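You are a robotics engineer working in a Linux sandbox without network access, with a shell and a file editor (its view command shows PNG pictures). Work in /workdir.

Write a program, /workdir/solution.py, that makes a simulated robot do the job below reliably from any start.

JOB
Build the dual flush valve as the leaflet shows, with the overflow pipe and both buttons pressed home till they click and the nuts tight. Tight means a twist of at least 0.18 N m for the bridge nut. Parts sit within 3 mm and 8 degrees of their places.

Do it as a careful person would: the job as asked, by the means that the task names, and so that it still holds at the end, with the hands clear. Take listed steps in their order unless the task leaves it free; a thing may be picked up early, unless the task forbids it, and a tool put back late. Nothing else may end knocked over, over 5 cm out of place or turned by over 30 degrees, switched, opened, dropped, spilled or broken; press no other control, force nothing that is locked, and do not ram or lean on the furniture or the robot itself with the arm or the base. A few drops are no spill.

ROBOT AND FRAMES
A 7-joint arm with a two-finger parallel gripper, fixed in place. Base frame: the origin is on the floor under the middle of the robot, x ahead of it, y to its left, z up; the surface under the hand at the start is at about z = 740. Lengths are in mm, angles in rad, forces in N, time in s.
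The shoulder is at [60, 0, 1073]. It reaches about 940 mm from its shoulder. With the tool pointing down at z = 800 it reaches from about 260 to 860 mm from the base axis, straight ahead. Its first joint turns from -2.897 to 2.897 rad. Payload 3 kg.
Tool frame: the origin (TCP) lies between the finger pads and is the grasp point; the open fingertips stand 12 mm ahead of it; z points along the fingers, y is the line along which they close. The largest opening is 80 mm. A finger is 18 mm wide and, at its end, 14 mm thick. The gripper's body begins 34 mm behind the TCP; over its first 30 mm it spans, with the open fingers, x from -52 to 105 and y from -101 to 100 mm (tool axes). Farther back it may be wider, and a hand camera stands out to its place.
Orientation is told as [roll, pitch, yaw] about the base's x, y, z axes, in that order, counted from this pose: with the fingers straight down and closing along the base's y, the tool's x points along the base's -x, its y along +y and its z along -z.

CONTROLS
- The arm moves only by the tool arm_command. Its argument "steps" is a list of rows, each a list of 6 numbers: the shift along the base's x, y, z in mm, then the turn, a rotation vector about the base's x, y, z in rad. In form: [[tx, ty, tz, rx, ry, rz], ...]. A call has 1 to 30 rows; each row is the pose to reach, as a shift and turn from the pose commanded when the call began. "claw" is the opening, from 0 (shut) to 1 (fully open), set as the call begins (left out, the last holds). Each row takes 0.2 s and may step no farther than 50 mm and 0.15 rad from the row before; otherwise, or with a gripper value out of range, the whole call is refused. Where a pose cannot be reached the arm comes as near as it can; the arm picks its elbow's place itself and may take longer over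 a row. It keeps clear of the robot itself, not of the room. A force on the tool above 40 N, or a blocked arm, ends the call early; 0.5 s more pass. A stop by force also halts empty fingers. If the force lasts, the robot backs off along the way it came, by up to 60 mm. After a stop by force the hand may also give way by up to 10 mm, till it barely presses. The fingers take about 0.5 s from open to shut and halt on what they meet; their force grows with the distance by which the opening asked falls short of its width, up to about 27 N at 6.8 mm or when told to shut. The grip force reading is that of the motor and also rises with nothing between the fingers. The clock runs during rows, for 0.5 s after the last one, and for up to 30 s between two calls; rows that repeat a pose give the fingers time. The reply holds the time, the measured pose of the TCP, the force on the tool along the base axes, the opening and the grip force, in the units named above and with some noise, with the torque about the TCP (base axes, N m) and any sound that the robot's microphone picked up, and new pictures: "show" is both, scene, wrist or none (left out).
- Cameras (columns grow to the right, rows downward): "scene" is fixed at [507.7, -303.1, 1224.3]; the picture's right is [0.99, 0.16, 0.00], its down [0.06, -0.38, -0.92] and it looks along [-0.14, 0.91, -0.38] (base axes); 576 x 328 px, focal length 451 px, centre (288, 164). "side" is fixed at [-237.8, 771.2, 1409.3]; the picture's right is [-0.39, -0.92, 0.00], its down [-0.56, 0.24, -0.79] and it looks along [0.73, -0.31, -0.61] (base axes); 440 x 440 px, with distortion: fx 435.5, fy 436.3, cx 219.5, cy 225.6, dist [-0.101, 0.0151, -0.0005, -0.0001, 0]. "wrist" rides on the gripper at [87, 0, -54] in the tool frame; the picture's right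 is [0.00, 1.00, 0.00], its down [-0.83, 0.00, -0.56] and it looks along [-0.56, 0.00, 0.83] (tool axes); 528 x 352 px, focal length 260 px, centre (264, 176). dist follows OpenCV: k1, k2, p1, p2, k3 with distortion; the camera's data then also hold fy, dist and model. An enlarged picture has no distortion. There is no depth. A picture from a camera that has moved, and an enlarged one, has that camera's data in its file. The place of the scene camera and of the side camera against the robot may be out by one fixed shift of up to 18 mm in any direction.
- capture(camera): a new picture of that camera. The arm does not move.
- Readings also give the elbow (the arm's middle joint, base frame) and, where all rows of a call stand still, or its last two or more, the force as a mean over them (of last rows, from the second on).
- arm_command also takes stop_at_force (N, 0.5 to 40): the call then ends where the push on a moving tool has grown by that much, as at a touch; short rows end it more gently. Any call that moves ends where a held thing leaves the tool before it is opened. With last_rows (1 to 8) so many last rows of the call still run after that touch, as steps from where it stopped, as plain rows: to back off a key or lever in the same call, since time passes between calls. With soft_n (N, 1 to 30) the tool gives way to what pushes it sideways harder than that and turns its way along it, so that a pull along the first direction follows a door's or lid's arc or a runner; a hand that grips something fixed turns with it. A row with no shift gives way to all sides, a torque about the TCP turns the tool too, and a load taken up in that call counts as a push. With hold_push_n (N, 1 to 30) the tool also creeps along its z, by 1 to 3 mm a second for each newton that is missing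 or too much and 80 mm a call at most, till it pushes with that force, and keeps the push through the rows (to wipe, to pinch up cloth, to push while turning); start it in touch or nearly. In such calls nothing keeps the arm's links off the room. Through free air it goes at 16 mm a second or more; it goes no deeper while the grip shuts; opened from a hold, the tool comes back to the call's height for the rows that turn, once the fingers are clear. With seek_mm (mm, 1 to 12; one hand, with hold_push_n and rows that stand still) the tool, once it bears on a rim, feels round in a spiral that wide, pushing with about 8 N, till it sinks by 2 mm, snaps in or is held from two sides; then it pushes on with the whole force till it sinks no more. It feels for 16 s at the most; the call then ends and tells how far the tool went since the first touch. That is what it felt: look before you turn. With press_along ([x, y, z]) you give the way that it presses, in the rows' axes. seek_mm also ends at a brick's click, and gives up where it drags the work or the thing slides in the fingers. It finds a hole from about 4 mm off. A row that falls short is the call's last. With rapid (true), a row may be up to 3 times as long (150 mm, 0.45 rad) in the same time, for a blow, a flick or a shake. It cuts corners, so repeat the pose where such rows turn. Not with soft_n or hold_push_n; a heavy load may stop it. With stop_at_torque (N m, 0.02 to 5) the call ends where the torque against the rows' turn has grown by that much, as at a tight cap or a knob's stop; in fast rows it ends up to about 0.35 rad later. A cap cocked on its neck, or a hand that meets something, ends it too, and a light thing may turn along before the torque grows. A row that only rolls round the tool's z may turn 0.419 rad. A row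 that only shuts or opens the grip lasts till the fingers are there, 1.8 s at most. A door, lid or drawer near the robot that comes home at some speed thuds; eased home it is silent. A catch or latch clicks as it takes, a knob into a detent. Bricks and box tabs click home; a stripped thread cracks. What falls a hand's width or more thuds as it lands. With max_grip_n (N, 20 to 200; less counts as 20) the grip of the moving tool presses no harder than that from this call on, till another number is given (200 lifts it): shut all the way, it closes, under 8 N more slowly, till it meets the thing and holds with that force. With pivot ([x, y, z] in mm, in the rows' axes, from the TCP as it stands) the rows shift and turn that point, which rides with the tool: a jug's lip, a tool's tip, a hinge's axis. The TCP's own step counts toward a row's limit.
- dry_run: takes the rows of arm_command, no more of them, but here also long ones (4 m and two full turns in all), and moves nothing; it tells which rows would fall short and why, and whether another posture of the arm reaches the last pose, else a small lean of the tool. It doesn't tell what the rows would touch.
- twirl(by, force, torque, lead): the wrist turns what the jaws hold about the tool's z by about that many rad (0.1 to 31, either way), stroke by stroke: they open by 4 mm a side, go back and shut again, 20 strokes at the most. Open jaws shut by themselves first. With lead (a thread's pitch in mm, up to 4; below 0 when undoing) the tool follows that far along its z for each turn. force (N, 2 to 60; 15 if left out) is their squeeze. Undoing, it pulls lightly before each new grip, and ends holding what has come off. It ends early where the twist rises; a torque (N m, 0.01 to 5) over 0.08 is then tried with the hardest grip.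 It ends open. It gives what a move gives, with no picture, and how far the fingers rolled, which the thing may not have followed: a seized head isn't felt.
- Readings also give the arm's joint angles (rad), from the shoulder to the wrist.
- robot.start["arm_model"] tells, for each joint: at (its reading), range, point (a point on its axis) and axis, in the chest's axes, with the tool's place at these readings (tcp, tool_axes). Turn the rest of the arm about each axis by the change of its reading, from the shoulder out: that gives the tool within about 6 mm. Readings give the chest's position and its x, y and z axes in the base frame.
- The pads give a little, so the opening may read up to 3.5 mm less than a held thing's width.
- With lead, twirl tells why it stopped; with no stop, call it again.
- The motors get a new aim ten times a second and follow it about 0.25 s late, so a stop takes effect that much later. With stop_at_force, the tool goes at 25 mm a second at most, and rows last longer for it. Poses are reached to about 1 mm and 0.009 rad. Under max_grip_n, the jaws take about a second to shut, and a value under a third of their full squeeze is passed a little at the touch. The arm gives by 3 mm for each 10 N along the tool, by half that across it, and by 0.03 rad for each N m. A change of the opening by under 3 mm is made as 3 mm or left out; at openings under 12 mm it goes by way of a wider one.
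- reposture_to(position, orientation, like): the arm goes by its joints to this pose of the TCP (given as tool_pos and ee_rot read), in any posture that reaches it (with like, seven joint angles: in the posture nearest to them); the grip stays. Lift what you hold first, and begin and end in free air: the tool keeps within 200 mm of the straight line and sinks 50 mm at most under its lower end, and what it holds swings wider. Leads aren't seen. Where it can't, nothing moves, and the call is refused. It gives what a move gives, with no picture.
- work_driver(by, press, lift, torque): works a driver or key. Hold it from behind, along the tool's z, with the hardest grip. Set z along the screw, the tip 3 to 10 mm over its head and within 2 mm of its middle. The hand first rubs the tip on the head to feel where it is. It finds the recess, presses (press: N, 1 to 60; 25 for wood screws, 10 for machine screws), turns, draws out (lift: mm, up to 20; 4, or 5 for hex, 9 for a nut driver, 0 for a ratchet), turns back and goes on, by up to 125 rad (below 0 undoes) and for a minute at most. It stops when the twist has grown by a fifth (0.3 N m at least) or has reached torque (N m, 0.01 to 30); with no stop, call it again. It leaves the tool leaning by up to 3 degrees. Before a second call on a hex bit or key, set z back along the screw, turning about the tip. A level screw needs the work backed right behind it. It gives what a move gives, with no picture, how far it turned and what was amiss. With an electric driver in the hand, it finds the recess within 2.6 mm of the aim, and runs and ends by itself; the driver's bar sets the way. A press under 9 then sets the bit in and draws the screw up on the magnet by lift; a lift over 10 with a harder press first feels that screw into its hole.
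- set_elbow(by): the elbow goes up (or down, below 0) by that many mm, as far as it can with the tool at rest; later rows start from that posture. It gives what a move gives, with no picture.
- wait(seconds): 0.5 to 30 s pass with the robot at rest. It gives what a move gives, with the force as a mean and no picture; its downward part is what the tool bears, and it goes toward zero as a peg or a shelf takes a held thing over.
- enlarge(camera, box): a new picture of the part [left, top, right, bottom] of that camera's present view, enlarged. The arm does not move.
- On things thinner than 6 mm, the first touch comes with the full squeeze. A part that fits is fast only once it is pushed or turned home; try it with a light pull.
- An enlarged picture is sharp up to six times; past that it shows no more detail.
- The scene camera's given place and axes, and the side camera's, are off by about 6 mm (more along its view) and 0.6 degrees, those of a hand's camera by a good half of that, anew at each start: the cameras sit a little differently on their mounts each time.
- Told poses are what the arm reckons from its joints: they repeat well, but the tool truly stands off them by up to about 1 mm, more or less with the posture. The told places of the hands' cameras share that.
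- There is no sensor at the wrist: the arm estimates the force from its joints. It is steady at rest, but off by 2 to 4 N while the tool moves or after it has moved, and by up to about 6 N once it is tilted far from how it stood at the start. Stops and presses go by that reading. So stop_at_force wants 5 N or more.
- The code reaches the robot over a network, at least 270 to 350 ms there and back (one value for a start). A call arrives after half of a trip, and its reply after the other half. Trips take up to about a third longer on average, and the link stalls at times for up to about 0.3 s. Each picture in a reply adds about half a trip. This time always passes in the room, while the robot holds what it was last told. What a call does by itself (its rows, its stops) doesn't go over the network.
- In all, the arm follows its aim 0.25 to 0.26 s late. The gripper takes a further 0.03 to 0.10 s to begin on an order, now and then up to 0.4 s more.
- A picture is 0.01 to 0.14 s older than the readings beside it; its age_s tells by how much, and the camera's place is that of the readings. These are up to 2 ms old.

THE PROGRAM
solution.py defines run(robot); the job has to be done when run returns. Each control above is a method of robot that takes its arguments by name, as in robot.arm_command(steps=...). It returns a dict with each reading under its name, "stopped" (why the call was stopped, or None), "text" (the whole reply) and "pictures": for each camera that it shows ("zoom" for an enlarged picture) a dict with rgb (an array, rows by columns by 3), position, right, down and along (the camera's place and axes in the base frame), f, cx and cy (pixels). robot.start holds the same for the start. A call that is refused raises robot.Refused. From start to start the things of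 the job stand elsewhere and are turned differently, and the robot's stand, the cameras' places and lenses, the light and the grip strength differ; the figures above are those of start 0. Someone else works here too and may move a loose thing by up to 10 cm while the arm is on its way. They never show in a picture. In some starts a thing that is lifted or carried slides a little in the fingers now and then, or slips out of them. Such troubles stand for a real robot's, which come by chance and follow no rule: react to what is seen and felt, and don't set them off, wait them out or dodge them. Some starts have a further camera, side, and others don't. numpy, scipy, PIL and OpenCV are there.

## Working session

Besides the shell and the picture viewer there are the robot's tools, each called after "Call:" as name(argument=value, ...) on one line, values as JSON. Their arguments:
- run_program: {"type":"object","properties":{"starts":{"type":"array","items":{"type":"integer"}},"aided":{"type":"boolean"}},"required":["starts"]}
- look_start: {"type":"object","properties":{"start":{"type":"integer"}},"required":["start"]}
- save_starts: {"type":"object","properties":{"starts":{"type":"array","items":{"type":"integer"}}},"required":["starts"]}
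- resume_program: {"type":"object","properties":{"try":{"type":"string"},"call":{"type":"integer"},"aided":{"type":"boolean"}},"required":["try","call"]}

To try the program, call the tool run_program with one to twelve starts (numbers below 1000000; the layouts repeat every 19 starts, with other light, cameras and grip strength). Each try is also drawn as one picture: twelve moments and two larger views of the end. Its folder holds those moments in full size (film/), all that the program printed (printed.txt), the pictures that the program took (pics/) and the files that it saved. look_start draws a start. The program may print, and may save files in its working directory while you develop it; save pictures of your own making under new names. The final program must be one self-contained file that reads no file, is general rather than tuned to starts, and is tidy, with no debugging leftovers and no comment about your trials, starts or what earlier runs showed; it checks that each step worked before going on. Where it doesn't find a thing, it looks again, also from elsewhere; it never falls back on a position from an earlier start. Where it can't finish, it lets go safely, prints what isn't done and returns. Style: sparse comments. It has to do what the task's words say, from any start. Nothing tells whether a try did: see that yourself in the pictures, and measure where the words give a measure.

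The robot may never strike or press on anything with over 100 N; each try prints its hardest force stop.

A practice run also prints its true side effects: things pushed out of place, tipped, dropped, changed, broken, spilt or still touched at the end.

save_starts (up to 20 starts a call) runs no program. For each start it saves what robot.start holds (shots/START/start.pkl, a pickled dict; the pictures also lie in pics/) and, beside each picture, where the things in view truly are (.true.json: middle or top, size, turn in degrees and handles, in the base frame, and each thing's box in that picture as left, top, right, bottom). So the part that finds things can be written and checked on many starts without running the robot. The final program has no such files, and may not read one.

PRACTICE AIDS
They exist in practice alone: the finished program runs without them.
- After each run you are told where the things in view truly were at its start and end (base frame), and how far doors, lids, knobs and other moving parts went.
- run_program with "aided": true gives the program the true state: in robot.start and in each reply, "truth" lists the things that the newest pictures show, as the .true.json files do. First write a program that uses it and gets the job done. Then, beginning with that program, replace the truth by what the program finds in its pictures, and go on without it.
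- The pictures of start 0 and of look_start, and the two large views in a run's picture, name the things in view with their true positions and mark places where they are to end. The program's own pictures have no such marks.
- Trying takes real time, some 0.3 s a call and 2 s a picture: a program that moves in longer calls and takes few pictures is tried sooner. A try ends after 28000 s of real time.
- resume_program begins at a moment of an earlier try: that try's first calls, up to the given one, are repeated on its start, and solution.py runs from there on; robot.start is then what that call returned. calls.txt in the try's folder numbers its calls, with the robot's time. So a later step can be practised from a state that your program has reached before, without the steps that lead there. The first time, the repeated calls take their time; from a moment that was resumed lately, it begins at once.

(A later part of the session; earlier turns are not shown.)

```bash
cd /workdir/dev; cat p1_shapes.py; cat p3_find.py
```

```text
# ---------------------------------------------------------------- shapes

class Lathe:
    """A solid of revolution; a third number in a profile point weighs its rim as an edge."""

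    CELL = 0.2

    def __init__(self, profile, x=0.0, y=0.0):
        self.origin = vec(x, y, 0)
        self.rz = np.array([p[:2] for p in profile], float)
        self.radius = self.rz[:, 0].max()
        self.lo = self.origin + vec(-self.radius, -self.radius, self.rz[:, 1].min())
        self.hi = self.origin + vec(self.radius, self.radius, self.rz[:, 1].max())
        cells = np.round((self.rz - [0, self.lo[2] - 1]) / self.CELL).astype(np.int32)
        solid = np.zeros(cells.max(0)[::-1] + 6, np.uint8)
        self.solid = cv2.erode(cv2.fillPoly(solid, [cells], 1), np.ones((3, 3))) > 0
        self.rims = [(p[0], p[1], p[2] if len(p) > 2 else 1) for p in profile if p[0] > 0]
        walls = [(a, b) for a, b in zip(self.rz, self.rz[1:]) if b[1] > a[1]]
        self.walls = walls
        self.drums = np.array([(max(a[0], b[0]), a[1], b[1]) for a, b in walls])

    def inside(self, P):
        P = P - self.origin
        i = np.clip((P[..., 2] - self.lo[2] + 1) / self.CELL + 0.5, 0, self.solid.shape[0] - 1)
        j = np.minimum(np.hypot(P[..., 0], P[..., 1]) / self.CELL + 0.5, self.solid.shape[1] - 1)
        return self.solid[i.astype(int), j.astype(int)]

    def distance(self, P):
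        P = P - self.origin
        r, z0, z1 = self.drums.T
        dr = np.hypot(P[:, 0], P[:, 1])[:, None] - r
        dz = np.maximum(z0 - P[:, 2:], P[:, 2:] - z1)
        return (np.hypot(dr.clip(0), dz.clip(0)) + np.maximum(dr, dz).clip(None, 0)).min(1)

    def ring(self, r, z, gap):
        n = max(12, int(2 * np.pi * r / gap))
        a = np.arange(n) * 2 * np.pi / n
        return np.c_[r * np.cos(a), r * np.sin(a), np.full(n, z)] + self.origin

    def skin(self, gap):
        rings = [self.ring(*(a + t * (b - a)), gap) for a, b in self.walls
                 for t in np.linspace(0, 1, 2 + int((b[1] - a[1]) / gap))]
        return np.vstack(rings)

    def hulls(self):
        return [np.vstack([self.ring(r + 1.5, z, 6) for z in (z0 - 1.5, z1 + 1.5)]) for r, z0, z1 in self.drums]

    def edges(self, eye, gap):
        rows = []
        for r, z, weight in self.rims:
            if weight:
                P = self.ring(r, z, gap)
                rows.append(np.c_[P, np.cross(Z, P - self.origin) / r, np.full(len(P), weight)])
        e = eye - self.origin
        for (r0, z0), (r1, z1) in self.walls:
            k = (r0 + (r1 - r0) / (z1 - z0) * (e[2] - z0)) / max(np.hypot(e[0], e[1]), 1e-6)
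            if abs(k) < 1 and z1 - z0 > 2.5:
                for side in (1, -1):
                    out = heading(np.arctan2(e[1], e[0]) + side * np.arccos(k))
                    ends = self.origin + r0 * out + z0 * Z, self.origin + r1 * out + z1 * Z
                    rows.append(line_samples(*ends, gap))
        return np.vstack(rows)


class Box:
    def __init__(self, xs, ys, zs):
        self.lo, self.hi = np.sort(np.array([xs, ys, zs], float), 1).T
        self.corners = np.array(list(product(*zip(self.lo, self.hi))))

    def inside(self, P):
        return ((P > self.lo + 0.2) & (P < self.hi - 0.2)).all(-1)

    def distance(self, P):
        d = np.maximum(self.lo - P, P - self.hi)
        return np.linalg.norm(d.clip(0), axis=1) + d.max(1).clip(None, 0)

    def skin(self, gap):
        axes = [np.linspace(a, b, 2 + int((b - a) / gap)) for a, b in zip(self.lo, self.hi)]
        P = np.stack(np.meshgrid(*axes), -1).reshape(-1, 3)
        return P[~self.inside(P)]

    def hulls(self):
        return [self.corners + 2 * np.sign(self.corners - self.corners.mean(0))]

    def edges(self, eye, gap):
        c = self.corners
        return np.vstack([line_samples(c[i], c[i | k], gap)
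                          for i in range(8) for k in (1, 2, 4) if not i & k])


class Hole(Lathe):
    """The rim of a hole in a level face."""

    def __init__(self, r, x, y, z):
        super().__init__([(r, z, 2)], x, y)

    def distance(self, P):
        return np.full(len(P), np.inf)

    def skin(self, gap):
        return np.zeros((0, 3))


def line_samples(a, b, gap):
    n = max(1, round(norm(b - a) / gap))
    t = (np.arange(n)[:, None] + 0.5) / n
    return np.c_[a + t * (b - a), np.tile(unit(b - a), (n, 1)), np.ones(n)]


RAY_STEPS = np.r_[np.arange(0.5, 6, 0.5), np.arange(6, 30, 1.5), np.arange(30, 200, 4)]


class Shape:
    def __init__(self, *pieces, gap=2.5):
        self.pieces, self.gap = pieces, gap
        self.lo = np.min([p.lo for p in pieces], 0)
        self.hi = np.max([p.hi for p in pieces], 0)
        self.middle = (self.lo + self.hi) / 2
        self.reach = norm(self.hi - self.lo) / 2
        self.round = len(pieces) == 1 and isinstance(pieces[0], Lathe)
        self.points = np.vstack([p.skin(max(gap, self.reach / 12)) for p in pieces])
        self.known_edges = {}

    def distance(self, P):
        return np.min([p.distance(P) for p in self.pieces], 0)

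    def hides(self, P, eye):
        """Which of the points this shape hides from the eye, all in its own frame."""
        d = eye - P
        d /= np.linalg.norm(d, axis=1)[:, None]
        start = (((self.middle - P) * d).sum(1) - self.reach).clip(0)
        steps = RAY_STEPS[RAY_STEPS < 2 * self.reach]
        Q = P[:, None] + (start[:, None] + steps)[..., None] * d[:, None]
        return np.any([p.inside(Q).any(1) for p in self.pieces], 0)

    def seen_edges(self, eye):
        E = np.vstack([p.edges(eye, self.gap) for p in self.pieces])
        return E[~self.hides(E[:, :3], eye)]

    def edges(self, eye):
        """Points, tangents and weights of the edges that show from the eye."""
        d = eye - self.middle
        rise, spin = np.arctan2(d[2], np.hypot(d[0], d[1])), np.arctan2(d[1], d[0])
        step = 0.04 if self.round else 0.2 if isinstance(self.pieces[0], Box) else 0.06
        key = round(rise / step), 0 if self.round else round(spin / step), round(np.log(norm(d)) / 0.2)
        if key not in self.known_edges:
            way = np.cos(key[0] * step) * heading(key[1] * step) + np.sin(key[0] * step) * Z
            self.known_edges[key] = self.seen_edges(self.middle + np.exp(key[2] * 0.2) * way)
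        E, T = self.known_edges[key], turn(-Z * spin * self.round)
        return E[:, :3] @ T, E[:, 3:6] @ T, E[:, 6]


@dataclass
class Body:
    shape: Shape
    pose: Pose

    @property
    def centre(self):
        return self.pose.out(self.shape.middle)

    @property
    def points(self):
        return self.pose.out(self.shape.points)

    def distance(self, P):
        return self.shape.distance(self.pose.into(P))

    def hides(self, P, eye):
        return self.shape.hides(self.pose.into(P), self.pose.into(eye))

    def edges(self, eye):
        P, T, weight = self.shape.edges(self.pose.into(eye))
        return self.pose.out(P), T @ self.pose.R.T, weight


def centred(shape, centre, R):
    return Body(shape, Pose(centre - R @ shape.middle, R))


def end_for_end(body):
    return centred(body.shape, body.centre, body.pose.R @ turn(np.pi * X))


# The jig's frame: origin on the board under the stem, x along the bridge, y to the pipe's socket.
POST_X, POST_SHOULDER, POST_TOP = 56.0, 134.3, 165.0
STEM_TOP, SEAT_TOP, BASE_TOP = 100.0, 29.5, 14.6
SOCKET_Y, SOCKET_TOP = 52.0, 33.6
TABLE_TOP = -9.0
POST = [(0, BASE_TOP), (11, BASE_TOP), (11, 21.5), (7, 21.5, 0.5), (7, POST_SHOULDER),
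        (3.9, POST_SHOULDER, 0.3), (3.9, 164, 0), (3, POST_TOP), (0, POST_TOP)]
STAND = Shape(
    Lathe([(0, BASE_TOP), (33.9, BASE_TOP), (33.9, 19.5), (22.65, 19.5, 0.3), (22.65, SEAT_TOP),
           (4.95, SEAT_TOP, 0.5), (4.95, 97, 0), (3.1, STEM_TOP), (0, STEM_TOP)]),
    Lathe(POST, POST_X), Lathe(POST, -POST_X),
    Lathe([(12.3, BASE_TOP, 0), (16.5, BASE_TOP), (16.5, SOCKET_TOP), (12.3, SOCKET_TOP)], 0, SOCKET_Y))
BASE = Box((-80, 80), (-53, 77), (0, BASE_TOP))
WHOLE_STAND = Shape(*STAND.pieces, BASE, gap=5)
ORIGIN = at(0, 0, 0)
# The stand is loose: this is where it was last seen.
VALVE = Body(WHOLE_STAND, ORIGIN)
BOARD = Box((-320, 320), (-194.5, 85.5), (TABLE_TOP, 0))
BLOCK = Box((135, 215), (26, 54), (0, 28))
PEG = Lathe([(0, 0), (9, 0), (9, 10), (4.5, 10), (4.5, 18), (0, 18)], -140, 30.4)
SEAL_REST = at(*PEG.origin[:2], 10)
LEAFLET = Shape(Box((-210, 210), (0, 297), (-6, 0)), gap=6)
LEAFLET_LEAN = 60 * DEG
ROD_X, BRIDGE_TOP = 17.0, POST_SHOULDER + 12


def turned_part(*profile, gap=2.0):
    return Shape(Lathe(profile), gap=gap)


def collar(r, h):
    return turned_part((11.5, 0), (r, 0), (r, h - 1.7, 0.5), (r - 1.45, h, 0.5), (11.5, h))


def button(r):
    return turned_part((4.3, 0), (r, 0), (r, 8.3, 0.7), (r - 1.5, 9.5, 0), (r - 1.5, 10.5, 0), (r, 11.8, 0.7),
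                       (r - 2, 14), (0, 14), (0, 8), (4.3, 8, 0), gap=1.5)


SEAL = turned_part((5.25, 0, 0.3), (25.9, 0), (25.9, 5, 0.5), (5.25, 5))
TUBE = turned_part((5.45, 0), (21, 0), (21, 4.6), (11, 4.6, 0.3), (11, 77, 0.5), (9.5, 80, 0.5), (5.45, 80, 2))
PIPE = turned_part((8.55, 0), (10.4, 0), (10.4, 1.6, 0), (11.8, 1.6, 0.7), (11.8, 103.4, 0.7), (10.4, 103.4, 0),
                   (10.4, 105), (8.55, 105))
NUT = turned_part((4.4, 0), (7.5, 0), (7.5, 4.2, 0.2), (13.5, 4.2), (13.5, 15), (4.4, 15, 2.5), gap=1.5)
ROD = turned_part((0, 0), (2.5, 0), (3.95, 2.3, 0.2), (3.95, 26, 0.2), (7.9, 26), (7.9, 47.7), (3.9, 47.7, 0.2),
                  (3.9, 54.5, 0.3), (2.7, 56, 0.5), (0, 56), gap=1.5)
BRIDGE = Shape(Box((-72, 72), (-16, 16), (0, 12)), *[Hole(4.45, x, 0, z) for z in (0, 12)
                                                      for x in (-POST_X, -ROD_X, ROD_X, POST_X)])


@dataclass(eq=False)
class Part:
    """The pads bear on the band, girth apart, with the TCP at grip.
    seat is its pose on the stand, tip the top of what guides it there: the part onto, or the stand.
    Once fitted it is on that guide, lift above its seat; locked means clicked home or tight."""

    name: str
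    shape: Shape
    colour: str
    girth: float
    band: tuple
    grip: float
    seat: Pose
    tip: float
    onto: "Part" = None
    pose: Pose = None
    fitted: bool = False
    lift: float = 0.0
    locked: bool = False
    done: bool = False

    @property
    def clicks(self):
        return self.shape is PIPE or self.colour == "chrome"

    @property
    def proud(self):
        """How high it rests above its seat till it is pressed or screwed home."""
        return 8.0 if self.shape is NUT else 3.0 * self.clicks

    @property
    def place(self):
        return VALVE.pose * self.seat

    @property
    def body(self):
        return Body(self.shape, self.place.moved(Z * self.lift) if self.fitted else self.pose)


def kit():
    """The parts in the leaflet's order."""
    flange, tube_top = SEAT_TOP + 10.5, SEAT_TOP + 85.5
    rod_foot, rod_top = BRIDGE_TOP - 26, BRIDGE_TOP + 30
    tube = Part("lift tube", TUBE, "white", 22, (20, 77), 68, at(0, 0, SEAT_TOP + 5.5), STEM_TOP)
    bridge = Part("valve bridge", BRIDGE, "grey", 32, (0, 12), 13, at(0, 0, POST_SHOULDER), POST_TOP)
    green, blue = (Part(f"{colour} push rod", ROD, colour, 16, (26, 48), 43, at(x, 0, rod_foot), BRIDGE_TOP, bridge)
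                   for colour, x in (("green", -ROD_X), ("blue", ROD_X)))
    return [
        Part("flush seal", SEAL, "black", 52, (0, 5), 8, at(0, 0, SEAT_TOP), STEM_TOP),
        tube,
        Part("ballast ring", collar(19, 11), "gold", 38, (0, 9), 13, at(0, 0, flange), tube_top, tube),
        Part("large float", collar(25, 26), "blue", 50, (0, 24), 25, at(0, 0, flange + 11.2), tube_top, tube),
        Part("small float", collar(21, 20), "green", 42, (0, 18), 18, at(0, 0, flange + 37.4), tube_top, tube),
        Part("overflow pipe", PIPE, "grey", 24, (35, 102), 88, at(0, SOCKET_Y, BASE_TOP + 1.5), SOCKET_TOP),
        bridge,
        Part("left bridge nut", NUT, "black", 27, (4, 15), 15, at(-POST_X, 0, BRIDGE_TOP), POST_TOP),
        Part("right bridge nut", NUT, "black", 27, (4, 15), 15, at(POST_X, 0, BRIDGE_TOP), POST_TOP),
        green,
        blue,
        Part("small button", button(11), "chrome", 22, (0, 12), 14, at(-ROD_X, 0, rod_top - 7.4), rod_top, green),
        Part("large button", button(15), "chrome", 30, (0, 12), 14, at(ROD_X, 0, rod_top - 7.4), rod_top, blue)]


def fingers(width):
    steps = (9, 14, -7, 12), (10.5, 20, -15, -7), (10.5, 26, -34, -15)
    return [Box((-x, x), (side * width / 2, side * (width / 2 + y)), z) for side in (1, -1) for x, y, *z in steps]


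def floor(P):
    """The height of what lies under each point."""
    z = np.where(np.hypot(P[..., 0] - PEG.origin[0], P[..., 1] - PEG.origin[1]) < PEG.radius, 10.0, TABLE_TOP)
    for box, Q in (BOARD, P), (BASE, VALVE.pose.into(P)), (BLOCK, P):
        x, y = Q[..., 0], Q[..., 1]
        over = (x > box.lo[0]) & (x < box.hi[0]) & (y > box.lo[1]) & (y < box.hi[1])
        z = np.maximum(z, np.where(over, box.hi[2], TABLE_TOP))
    return z


def resting(shape, R, spots):
    """Where the middle of the shape, turned by R, comes to rest over each spot."""
    P = (shape.points - shape.middle) @ R.T
    P = P[P[:, 2] < P[:, 2].min() + 12]
    P = P[np.argsort(P[:, 2])][::1 + len(P) // 40]
    return np.c_[spots[:, :2], (floor(P + spots[:, None]) - P[:, 2]).max(1)]


# ---------------------------------------------------------------- finding the parts

# Log red/green, blue/green and brightness against the board's: the middle and the spread.
COLOURS = {"black": ((-0.03, 0.07, -1.0), (0.12, 0.14, 0.5)), "grey": ((-0.04, 0.07, -0.4), (0.12, 0.12, 0.6)),
           "white": ((-0.02, 0.03, 0.1), (0.12, 0.12, 0.6)), "chrome": ((-0.03, 0.06, 0.0), (0.2, 0.2, 0.7)),
           "gold": ((0.18, -0.78, 0.0), (0.2, 0.4, 0.9)), "blue": ((-0.42, 0.55, -0.65), (0.25, 0.25, 0.7)),
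           "green": ((-0.65, -0.42, -0.2), (0.32, 0.25, 0.8))}
CELL = 40
CELLS = [vec(x, y, 0) for x in np.arange(-340, 341, CELL) for y in np.arange(-215, 186, CELL)]
SURE, LIKELY = 0.55, 0.4


def enough_for(part):
    """The belief needed in a part: chance likenesses are rarer for long ones."""
    return 0.40 if part.shape.reach > 45 else 0.45


def tones(view):
    r, g, b = np.moveaxis(np.log(cv2.blur(view.rgb, (3, 3)).astype(np.float32) + 8), -1, 0)
    return np.dstack([r - g, b - g, g])


def board_tone(view):
    P = grid(320, 10)
    P = P[(floor(P) == 0) & view.shows(P)]
    j, i = view.pixel(P).astype(int).T
    return np.median(tones(view)[i, j], 0)


def likeness(view, colour):
    if colour not in view.cache:
        middle, spread = np.array(COLOURS[colour], np.float32)
        off = np.nansum(((tones(view) - view.white - middle) / spread) ** 2, 2)
        view.cache[colour] = packed(np.exp(-0.5 * off ** 2) * view.free)
    return view.cache[colour]


def colour_scores(view, body, colour, shifts, screens=()):
    """Whether the body's picture has its colour, from 0.1 to 1, for each shift of the body."""
    centre = body.centre
    P = body.pose.out(body.shape.points[::1 + len(body.shape.points) // 29])
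    P = P + 0.2 * (centre - P)
    P = P[unhidden(view, P, screens)]
    moves = view.pixel(centre + shifts) - view.pixel(centre)
    share = gather(likeness(view, colour)[None], 0, view.pixel(P), moves).sum(1) / 255 / (len(P) + 1)
    return np.minimum(1, 0.1 + 1.8 * share)


def attitudes(shape, tilts, density=1.0):
    if not shape.round:
        return [turn(Z * yaw * DEG) @ turn(X * tilt * DEG)
                for tilt in tilts for yaw in range(0, 360 if tilt % 90 else 180, 4)]
    turns = []
    for tilt in np.array(tilts) * DEG:
        n = 1 + int(density * np.sin(tilt) * max(14, 0.8 * shape.reach))
        turns += [turn(tilt * heading(2 * np.pi * k / n)) for k in range(n)]
    return turns


def best_match(views, part, R, spots, tolerance):
    """The best of the spots for the part resting in this attitude, by the two views that suit it best."""
    centres = resting(part.shape, R, spots)
    body = centred(part.shape, centres.mean(0), R)
    shifts = centres - body.centre
    scores = [edge_scores(view, body, shifts, tolerance) * colour_scores(view, body, part.colour, shifts)
              for view in views]
    scores = np.sort(scores, 0)[-2:].mean(0)
    return float(scores.max()), centred(part.shape, centres[scores.argmax()], R)


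def belief(views, part, body, screens):
    """How well the views that show it bear this body out, from 0 to 1."""
    total, seen = 0.0, 0.1
    for view in views:
        share, shown = agreement(view, body, screens, all_round=True)
        total += shown * share * colour_scores(view, body, part.colour, np.zeros((1, 3)), screens)[0]
        seen += shown
    return total / seen


def settle(views, part, body, screens, spans=(2.5, 1.5, 1.0, 0.6)):
    """Refines a guess; one that stands on end stays so."""
    if abs(body.pose.axis[2]) > 0.9999:
        free = play((3, 3, 0.2), yaw=0 if part.shape.round else 0.05)
    else:
        free = play((3, 3, 1.5), 0.15, 0.15)
    body = refine(views, body, free, spans, screens)
    return belief(views, part, body, screens), body


def near(bodies, point, views, within):
    """The bodies that may stand between the views and the point."""
    rays = np.vstack([point + unit(v.eye - point) * np.arange(0, 300, 10)[:, None] for v in views])
    return [b for b in bodies if b.distance(rays).min() < within]


def on_level(body):
    return np.ptp(floor(body.centre + 1.2 * (body.points - body.centre))) == 0


def identify(views, part, seed, screens, half=12):
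    """The part's likeliest pose near the seed, in any attitude, with the belief in it."""
    screens = near(screens, seed.centre, views, seed.shape.reach)
    spots = seed.centre + grid(half, 2)
    flat = turn(swing(seed.pose.axis, Z * np.sign(seed.pose.axis[2] + 0.5))) @ seed.pose.R
    flat = flat if flat[2, 2] > 0 else flat @ turn(np.pi * X)
    best = settle(views, part, best_match(views, part, flat, spots, 1.5)[1], screens)
    if best[0] > SURE and on_level(best[1]):
        upturned = settle(views, part, end_for_end(best[1]), screens) if part.shape.round else best
        return upturned if upturned[0] > best[0] + 0.05 else best
    if part.shape.round:
        families = [attitudes(part.shape, tilts, density) for tilts, density in
                    (((18, 33, 48), 1.5), ((65, 80, 100), 1), ((97 if part.shape is TUBE else 90,), 2.5), ((180,), 1))]
    else:
        families = [[flat @ turn(side * w) for w in (0.2 * X, 0.45 * X, np.pi / 2 * X, 0.1 * Y) for side in (1, -1)]]
    fits = [settle(views, part, seed, screens)]
    for turns in families:
        guesses = [best_match(views, part, R, spots, 2)[1] for R in turns]
        guesses = [best_match(views, part, body.pose.R, body.centre + grid(3, 1), 1) for body in guesses]
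        fits += [settle(views, part, body, screens) for _, body in sorted(guesses, key=lambda g: -g[0])[:8]]
    for _, body in sorted(fits, key=lambda fit: -fit[0])[:2 * part.shape.round]:
        # A fit may be right but for being end for end, or stuck at a slightly wrong lean.
        guesses = [centred(part.shape, body.centre, body.pose.R @ turn(0.2 * w)) for w in (X, -X, Y, -Y)]
        guesses += [end_for_end(body), settle(views, part, end_for_end(body), screens)[1]]
        fits += [settle(views, part, guess, screens) for guess in guesses]
    for _ in range(3):
        fits.append(settle(views, part, max(fits, key=lambda fit: fit[0])[1], screens))
    for score, body in fits:
        score *= 0.95 if body.pose.axis[2] > -0.9 else 0.9
        if score > best[0] and body.pose.axis[2] < np.cos(3 * DEG):
            best = score, body
    return best


def overlaps(body, others):
    P = body.points
    if body.shape.reach < 25:
        P = np.vstack([P, (P + body.centre) / 2])
    return any(norm(other.centre - body.centre) < other.shape.reach + body.shape.reach
               and np.mean(other.distance(P) < -1.5) > 0.05 for other in others)


def unexplained(view, known):
    """The picture's edges, less those of the known bodies. Things may lie on the board and on the stand's base."""
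    edgy = cv2.resize((view.responses(2.0).max(0) > 76).astype(np.uint8), view.size) * view.free
    for piece, pose in [(BOARD, ORIGIN)] + [(piece, body.pose) for body in known for piece in body.shape.pieces]:
        if piece in (BOARD, BASE):
            rim = view.pixel(pose.out(piece.edges(None, 2)[:, :3])).astype(np.int32)
            cv2.polylines(edgy, rim[:, None].repeat(2, 1), False, 0, 7)
        else:
            for P in piece.hulls():
                cv2.fillConvexPoly(edgy, cv2.convexHull(view.pixel(pose.out(P)).astype(np.int32)), 0)
    return cv2.morphologyEx(edgy, cv2.MORPH_OPEN, np.ones((4, 4)))


def candidates(views, part, tilts, known):
    """Rough poses of the part anywhere in the work area, the likeliest first."""
    marks = [(unexplained(view, known) * (likeness(view, part.colour) > 127))[None] for view in views]
    turns = attitudes(part.shape, tilts)
    seeds = []
    for cell in CELLS:
        spots = cell + grid(CELL / 2, 3.3)
        P = spots + Z * (floor(cell) + min(part.shape.middle[2], 12))
        shown = [view for view, mark in zip(views, marks)
                 if gather(mark, 0, view.pixel(P), np.zeros((1, 2))).mean() > 0.02]
        if len(shown) > 1:
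            seeds += [best_match(shown, part, R, spots, 3) for R in turns]
    found = []
    for score, seed in sorted(seeds, key=lambda s: -s[0])[:200]:
        if score > 0.12 and all(norm(seed.centre - b.centre) > 15 for _, b in found) and not overlaps(seed, known):
            found.append((score, seed))
    return found[:4]


def find_leaflet(views):
    """The leaflet's pose: white inside its outline, the blue table outside."""
    t = np.linspace(-1, 1, 30)[:, None]
    rim = np.vstack([vec(210, 0, 0) * t, vec(210, 75, 0) + 70 * Y * t, vec(-210, 75, 0) + 70 * Y * t])
    outward = np.repeat([-Y, X, -X], 30, 0)
    best = -1, Pose(vec(0, 150, TABLE_TOP + 5), turn(X * LEAFLET_LEAN))
    for half, step, fan in (150, 6, np.arange(-30, 31, 2)), (8, 1, np.arange(-2, 2.1, 0.4)):
        start, shifts = best[1], grid(half, step)
        best = -1, start
        for yaw in fan * DEG:
            pose = start.turned(Z * yaw, start.p)
            score = np.zeros(len(shifts))
            for view in views:
                if "paper" not in view.cache:
                    tone = tones(view) - view.white
                    table = (abs(tone[..., 0] + 0.21) < 0.1) & (abs(tone[..., 1] - 0.19) < 0.11)
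                    paper = (abs(tone[..., :2]) < 0.09).all(2) & (tone[..., 2] > -0.3)
                    view.cache["paper"] = np.array([paper, table]) * (view.free > 0)
                gap = outward * (1 + 0.7 * step)
                inner, outer = (view.pixel(pose.out(rim + k * gap) + shifts[:, None]) for k in (-1, 1))
                hits = [gather(view.cache["paper"], k, uv.reshape(-1, 2), np.zeros((1, 2)))
                        for k, uv in enumerate((inner, outer))]
                score += (hits[0] & hits[1]).reshape(len(shifts), -1).mean(1)
            if score.max() > best[0]:
                best = score.max(), pose.moved(shifts[score.argmax()])
    return best[1]
```

```bash
cd /workdir; for s in 400 402; do echo == $s; grep -n "" runs/035_start$s/log.txt | cut -c1-200 | head -120; done
```

```text
== 400
1:stress set() /workdir/runs/035_start400
2:jig [267.63 577.68 747.28] [-0.04  0.77  7.08  0.01 -0.01 -0.  ]
3:== survey  #14 t23 real19
4:    id small float pan 0.56 [-188. -203.    9.] 21
5:    id small float [63, 65] 0.73 [-188. -203.    8.] 21
6:    id green push rod pan 0.70 [301.  -3.  28.] 0
7:    id large float pan 0.54 [ -34. -175.   14.] 0
8:    id large float [68, 70] 0.69 [ -34. -175.   13.] 0
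9:    id blue push rod pan 0.51 [-172.   90.   19.] 0
10:    id blue push rod [74, 77] 0.60 [-173.   90.   19.] 0
11:    id ballast ring pan 0.47 [-166.  -65.    6.] 0
12:    id ballast ring [80, 84] 0.75 [-166.  -65.    6.] 0
13:    id left bridge nut pan 0.58 [ 95. -84.   8.] 0
14:    id left bridge nut [88, 92] 0.76 [ 95. -83.   8.] 0
15:    id right bridge nut pan 0.65 [-104. -188.    8.] 0
16:    id right bridge nut [95, 98] 0.70 [-104. -188.    8.] 0
17:    id valve bridge pan 0.67 [ 191. -171.    7.] 0
18:    id valve bridge [102, 105] 0.79 [ 191. -170.    7.] 0
19:    id overflow pipe pan 0.58 [-275.  -35.   52.] 0
20:    id overflow pipe [110, 112] 0.75 [-275.  -36.   53.] 0
21:    id lift tube pan 0.40 [-238.  142.    7.] 93
22:    id lift tube [115, 118] 0.65 [-238.  143.    7.] 97
23:    id large button pan 0.57 [292.  57.   7.] 0
24:    id large button [122, 125] 0.82 [292.  58.   8.] 0
25:    id small button pan 0.48 [140. 100.   1.] 87
26:    id small button [129, 132] 0.61 [139. 101.   2.] 85
27:    id small button pan 0.48 [140. 100.   1.] 87
28:    id small button [136, 140] 0.62 [139. 101.   2.] 86
29:    id small button [145, 148] 0.30 [-141.  151.    2.] 109
30:    id blue push rod pan 0.52 [-172.   90.   19.] 0
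31:    id blue push rod [152, 154] 0.70 [-173.   90.   19.] 0
32:    id small button pan 0.47 [140. 100.   1.] 87
33:    id small button [158, 161] 0.61 [139. 101.   2.] 85
34:    id small button pan 0.48 [140. 100.   1.] 86
35:    id small button [164, 167] 0.62 [138. 101.   2.] 86
36:    id small button pan 0.48 [140. 100.   1.] 87
37:    id small button [170, 173] 0.60 [139. 101.   2.] 85
38:  missing [] tilted [('lift tube', 97), ('small float', 21), ('small button', 86)]
39:== bring flush seal #173 t335 real411
40:  again flush seal (array([-140.3,   30.1,   12.4]), 0)
41:  take lean0 pitch0 cost26 w66 True
42:  held 0.70 [ 0.17 -0.11 -0.31] [-0.02  0.    0.  ]
43:  held 0.84 [-0.05  0.56  0.4 ] [ 0.01 -0.   -0.  ]
44:  stand [0.75] [-0.38 -0.26] -0.001
45:  push 30 True [-0.03 -0.03  0.33] [-0.14 -0.28  8.9 ]
46:  push 36.0 True [-0.81  0.6   0.24] [-0.08  1.91  8.2 ]
47:== secure flush seal #213 t403 real499
48:  stand [0.66 0.69] [-0.2   0.13] -0.002
49:  guide 0.64 [-0.08  0.19 45.78] tilt 1
50:== bring lift tube #223 t415 real512
51:    id lift tube [226, 230] 0.64 [-238.  143.    7.] 98
52:  again lift tube (array([-238.3,  142.8,    7.2]), 97)
53:  take lean24 pitch115 cost217 w36 False
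54:  held 0.85 [-0.39  0.41 -1.18] [0. 0. 0.]
55:== set_down  #239 t454 real554
56:  #245 arm_command ['stop_at_force'] F [0.4, 1.3, 2.9] w 20.2 ['stopped in row 11']
57:== bring lift tube #248 t500 real636
58:    id lift tube [252, 255] 0.60 [222. -72.  15.] 98
59:  again lift tube (array([221.6, -72. ,  15.4]), 98)
60:  take lean39 pitch60 cost116 w36 False
61:  held 0.47 [-0.19  0.05  0.25] [-0.01  0.    0.02]
62:== set_down  #264 t542 real677
63:  #268 arm_command ['stop_at_force'] F [1.9, 1.7, 3.9] w 20.7 ['stopped in row 11']
64:== bring lift tube #271 t564 real709
65:    id lift tube [275, 278] 0.64 [225. -60.  41.] 0
66:  again lift tube (array([225.1, -60. ,  40.5]), 0)
67:  take lean0 pitch0 cost19 w36 True
68:  held 0.73 [-0.29  0.43 -0.08] [ 0. -0.  0.]
69:  held 0.69 [ 0.09 -0.27 -0.57] [-0.  0. -0.]
70:  stand [0.66] [-0.61  0.34] -0.004
71:  push 7 True [-0.4   0.16  0.49] [0.21 0.92 1.4 ]
72:  push 6 False [ 0.15 -0.07 46.31] [ 0.78 -0.63  9.7 ]
73:== secure lift tube #308 t624 real785
74:  stand [0.61 0.6 ] [-0.33  0.09] -0.005
75:  guide 0.30 [ 0.61  0.04 31.9 ] tilt 0
76:  stand [0.6  0.57 0.65] [-0.41 -0.01] -0.003
77:  guide 0.32 [ 0.86  0.48 31.58] tilt 1
78:  stand [0.57 0.58 0.65 0.68] [-0.27 -0.05] -0.003
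79:  guide 0.30 [ 0.44  0.61 30.48] tilt 1
80:Setback: the lift tube isn't on the stand.
81:== survey  #325 t652 real812
82:  stand [0.69 0.56 0.34 0.21 0.47 0.55] [ 0.13 -0.26] -0.000
83:  missing ['lift tube'] tilted [('small float', 21), ('small button', 86)]
84:== bring lift tube #374 t708 real964
85:== survey  #374 t708 real964
86:  stand [0.74 0.69 0.66 0.4  0.22 0.  ] [ 0.61 -0.03] 0.001
87:    id small button [430, 432] 0.65 [139. 101.   3.] 86
88:  again small button (array([138.8, 100.7,   2.5]), 86)
89:  missing ['lift tube'] tilted [('small float', 21), ('small button', 86)]
90:== survey  #432 t813 real1127
91:  stand [0.7  0.62 0.52 0.3  0.55 0.25] [0.39 0.08] -0.000
92:  missing ['lift tube'] tilted [('small float', 21), ('small button', 86)]
93:Setback: the lift tube is nowhere to be seen.
94:== secure lift tube #482 t931 real1291
95:  stand [0.61 0.71] [-0.32  0.33] -0.001
96:  guide 0.37 [ 0.39 -0.01 31.12] tilt 0
97:  stand [0.57 0.63 0.64] [-0.17  0.01] 0.000
98:  guide 0.31 [ 0.56  0.16 31.39] tilt 1
99:  stand [0.56 0.58 0.69 0.58] [-0.04 -0.07] 0.000
100:  guide 0.29 [ 0.29  0.53 31.25] tilt 1
101:Setback: the lift tube isn't on the stand.
102:== survey  #501 t965 real1321
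103:  stand [0.69 0.56 0.39 0.18 0.41 0.53] [ 0.39 -0.44] -0.000
104:  missing ['lift tube'] tilted [('small float', 21), ('small button', 86)]
105:== bring lift tube #549 t1017 real1424
106:== survey  #549 t1017 real1424
107:  stand [0.71 0.66 0.59 0.4  0.24 0.  ] [ 0.51 -0.11] 0.003
108:    id small button [601, 603] 0.61 [139. 101.   3.] 85
109:  again small button (array([138.9, 100.8,   2.8]), 85)
110:  missing ['lift tube'] tilted [('small float', 21), ('small button', 85)]
111:== survey  #603 t1118 real1564
112:  stand [0.71 0.61 0.42 0.2  0.4  0.28] [0.56 0.03] -0.001
113:    id small button [654, 657] 0.64 [138. 101.   2.] 86
114:  again small button (array([138.5, 100.8,   2.2]), 86)
115:  missing ['lift tube'] tilted [('small float', 21), ('small button', 86)]
116:Setback: the lift tube is nowhere to be seen.
117:== secure lift tube #659 t1251 real1734
118:  stand [0.61 0.71] [-0.16  0.23] -0.002
119:  guide 0.34 [ 0.51  0.08 31.32] tilt 0
120:  stand [0.58 0.67 0.67] [-0.17  0.08] -0.001
== 402
1:stress {2, 11, 7} /workdir/runs/035_start402
2:jig [549.97 508.14 748.69] [ 1.84  4.03 -2.41 -0.    0.   -0.  ]
3:== survey  #14 t22 real18
4:    id small float pan 0.71 [-239.   52.   10.] 0
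5:    id green push rod pan 0.71 [ -52. -180.   28.] 0
6:    id large float pan 0.74 [-203. -110.   13.] 0
7:    id blue push rod pan 0.68 [238. -78.  28.] 0
8:    id ballast ring pan 0.73 [-166. -178.    5.] 0
9:    id ballast ring [65, 68] 0.71 [-166. -178.    6.] 0
10:    id left bridge nut pan 0.68 [-103.  -99.    7.] 0
11:    id right bridge nut pan 0.66 [199.  78.   7.] 0
12:    id right bridge nut [72, 75] 0.59 [199.  78.   7.] 0
13:    id valve bridge pan 0.84 [ 192. -136.    6.] 0
14:    id overflow pipe pan 0.61 [-275.  -35.   52.] 0
15:    id overflow pipe [79, 81] 0.67 [-275.  -35.   52.] 0
16:    id lift tube pan 0.79 [ 76. -97.  40.] 0
17:    id large button pan 0.53 [259.  17.   7.] 0
18:    id large button [84, 88] 0.81 [259.  17.   7.] 0
19:    id small button pan 0.58 [-104. -190.    7.] 0
20:    id small button [91, 93] 0.82 [-104. -190.    7.] 0
21:    id right bridge nut pan 0.33 [-1. 52. 25.] 5
22:  missing [] tilted []
23:== bring flush seal #102 t186 real246
24:  again flush seal (array([-140.2,   30.1,   12.2]), 0)
25:  take lean0 pitch0 cost26 w66 True
26:  held 0.63 [ 0.16  0.18 -0.2 ] [-0.02  0.    0.  ]
27:  held 0.64 [ 0.01 -0.01 -0.11] [-0.  0.  0.]
28:  stand [0.81] [-0.25 -0.2 ] -0.001
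29:  push 30 True [ 0.43  0.53 -0.64] [-0.35 -0.5  10.7 ]
30:  push 36.0 True [-0.2   1.29 -0.21] [ 0.07 -0.78 13.1 ]
31:== secure flush seal #147 t260 real351
32:  stand [0.76 0.76] [-0.22  0.12] -0.000
33:  guide 0.70 [ 0.41  0.63 44.64] tilt 1
34:== bring lift tube #158 t272 real363
35:    id lift tube [161, 164] 0.64 [ 76. -97.  40.] 0
36:  again lift tube (array([ 76. , -96.7,  39.8]), 0)
37:  take lean0 pitch0 cost19 w36 True
38:  held 0.76 [-0.26  0.28 -0.31] [ 0. -0.  0.]
39:  held 0.82 [ 0.28 -0.37  0.54] [-0.  0. -0.]
40:  stand [0.68] [-0.05  0.12] -0.002
41:  push 7 True [-0.67  0.11 -1.04] [0.07 1.63 2.1 ]
42:  push 33 False [ 0.48 -0.26  1.89] [ 1.34 -0.21 36.7 ]
43:== secure lift tube #219 t351 real546
44:  stand [0.78 0.77] [0.01 0.34] -0.000
45:  guide 0.75 [ 0.38 -0.32 -0.22] tilt 0
46:== bring ballast ring #229 t361 real557
47:  again ballast ring (array([-165.8, -178.2,    5.5]), 0)
48:  take lean0 pitch0 cost24 w52 True
49:  held 0.66 [ 0.01 -0.16  0.09] [-0.  0. -0.]
50:  held 0.72 [-0.02  0.2  -0.26] [ 0. -0.  0.]
51:  stand [0.83] [-0.05 -0.07] -0.002
52:Setback: STRESS drop of ballast ring over its place, off by 2.6.
53:== secure ballast ring #260 t418 real615
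54:  stand [0.75 0.8 ] [ 0.1  -0.12] 0.001
55:  guide 0.08 [ 0.34  0.03 77.46] tilt 0
56:  stand [0.74 0.81 0.75] [ 0.15 -0.14] 0.002
57:  guide 0.13 [-0.42  0.02 60.65] tilt 0
58:  stand [0.76 0.81 0.74 0.59] [0.14 0.03] 0.000
59:  guide 0.13 [-0.4  -0.13 60.68] tilt 0
60:Setback: the ballast ring isn't on the stand.
61:== survey  #280 t456 real649
62:  stand [0.81 0.77 0.74 0.63 0.77 0.72] [0.18 0.13] -0.000
63:  missing ['ballast ring'] tilted []
64:== bring ballast ring #324 t497 real694
65:== survey  #324 t497 real694
66:  stand [0.78 0.77 0.79 0.75 0.76 0.5 ] [0.09 0.11] 0.000
67:  missing ['ballast ring'] tilted []
68:== survey  #371 t550 real748
69:  stand [0.8  0.77 0.71 0.67 0.79 0.64] [ 0.04 -0.03] 0.001
70:  missing ['ballast ring'] tilted []
71:Setback: the ballast ring is nowhere to be seen.
72:== secure ballast ring #421 t614 real808
73:  stand [0.76 0.79] [0.02 0.13] 0.000
74:  guide 0.12 [-0.44  2.65 69.23] tilt 4
75:  stand [0.76 0.79 0.74] [0.04 0.17] 0.001
76:  guide 0.15 [-2.03 -2.41 71.35] tilt 4
77:  stand [0.76 0.78 0.74 0.68] [0.04 0.06] -0.001
78:  guide 0.13 [-0.51  0.08 60.69] tilt 0
79:Setback: the ballast ring isn't on the stand.
80:== survey  #441 t650 real840
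81:  stand [0.84 0.77 0.73 0.69 0.74 0.73] [-0.02  0.22] -0.000
82:  missing ['ballast ring'] tilted []
83:== bring ballast ring #486 t689 real891
84:== survey  #486 t689 real891
85:  stand [0.81 0.76 0.79 0.69 0.75 0.14] [0.04 0.05] -0.001
86:  missing ['ballast ring'] tilted []
87:== survey  #531 t738 real950
88:  stand [0.78 0.71 0.73 0.58 0.8  0.66] [0.08 0.08] 0.001
89:  missing ['ballast ring'] tilted []
90:Setback: the ballast ring is nowhere to be seen.
91:== secure ballast ring #577 t797 real1006
92:  stand [0.77 0.77] [ 0.01 -0.01] 0.001
93:  guide 0.10 [ 0.45 -0.   77.33] tilt 0
94:  stand [0.75 0.78 0.73] [ 0.11 -0.05] 0.002
95:  guide 0.16 [-0.67  0.44 64.43] tilt 0
96:  stand [0.75 0.77 0.72 0.7 ] [ 0.11 -0.09] 0.000
97:  guide 0.12 [-0.47 -0.05 60.7 ] tilt 0
98:Setback: the ballast ring isn't on the stand.
99:== survey  #593 t828 real1033
100:  stand [0.85 0.77 0.73 0.75 0.75 0.73] [0.14 0.11] -0.001
101:  missing ['ballast ring'] tilted []
102:== bring ballast ring #639 t868 real1079
103:== survey  #639 t868 real1079
104:  stand [0.8  0.79 0.79 0.68 0.73 0.52] [0.11 0.08] 0.000
105:  missing ['ballast ring'] tilted []
106:== survey  #689 t925 real1129
107:  stand [0.79 0.77 0.73 0.57 0.78 0.56] [0.09 0.14] 0.001
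108:  missing ['ballast ring'] tilted []
109:Setback: the ballast ring is nowhere to be seen.
110:== secure ballast ring #738 t985 real1180
111:  stand [0.78 0.81] [0.06 0.09] 0.001
112:  guide 0.11 [ 0.3   0.09 76.97] tilt 0
113:  stand [0.77 0.82 0.74] [0.14 0.07] 0.001
114:  guide 0.14 [-0.48  0.02 60.53] tilt 0
115:  stand [0.77 0.81 0.74 0.73] [0.13 0.04] 0.000
116:  guide 0.13 [-0.52 -0.14 60.49] tilt 0
117:Setback: the ballast ring isn't on the stand.
118:== survey  #754 t1017 real1207
119:  stand [0.88 0.78 0.75 0.71 0.77 0.73] [0.08 0.18] 0.000
120:  missing ['ballast ring'] tilted []
```

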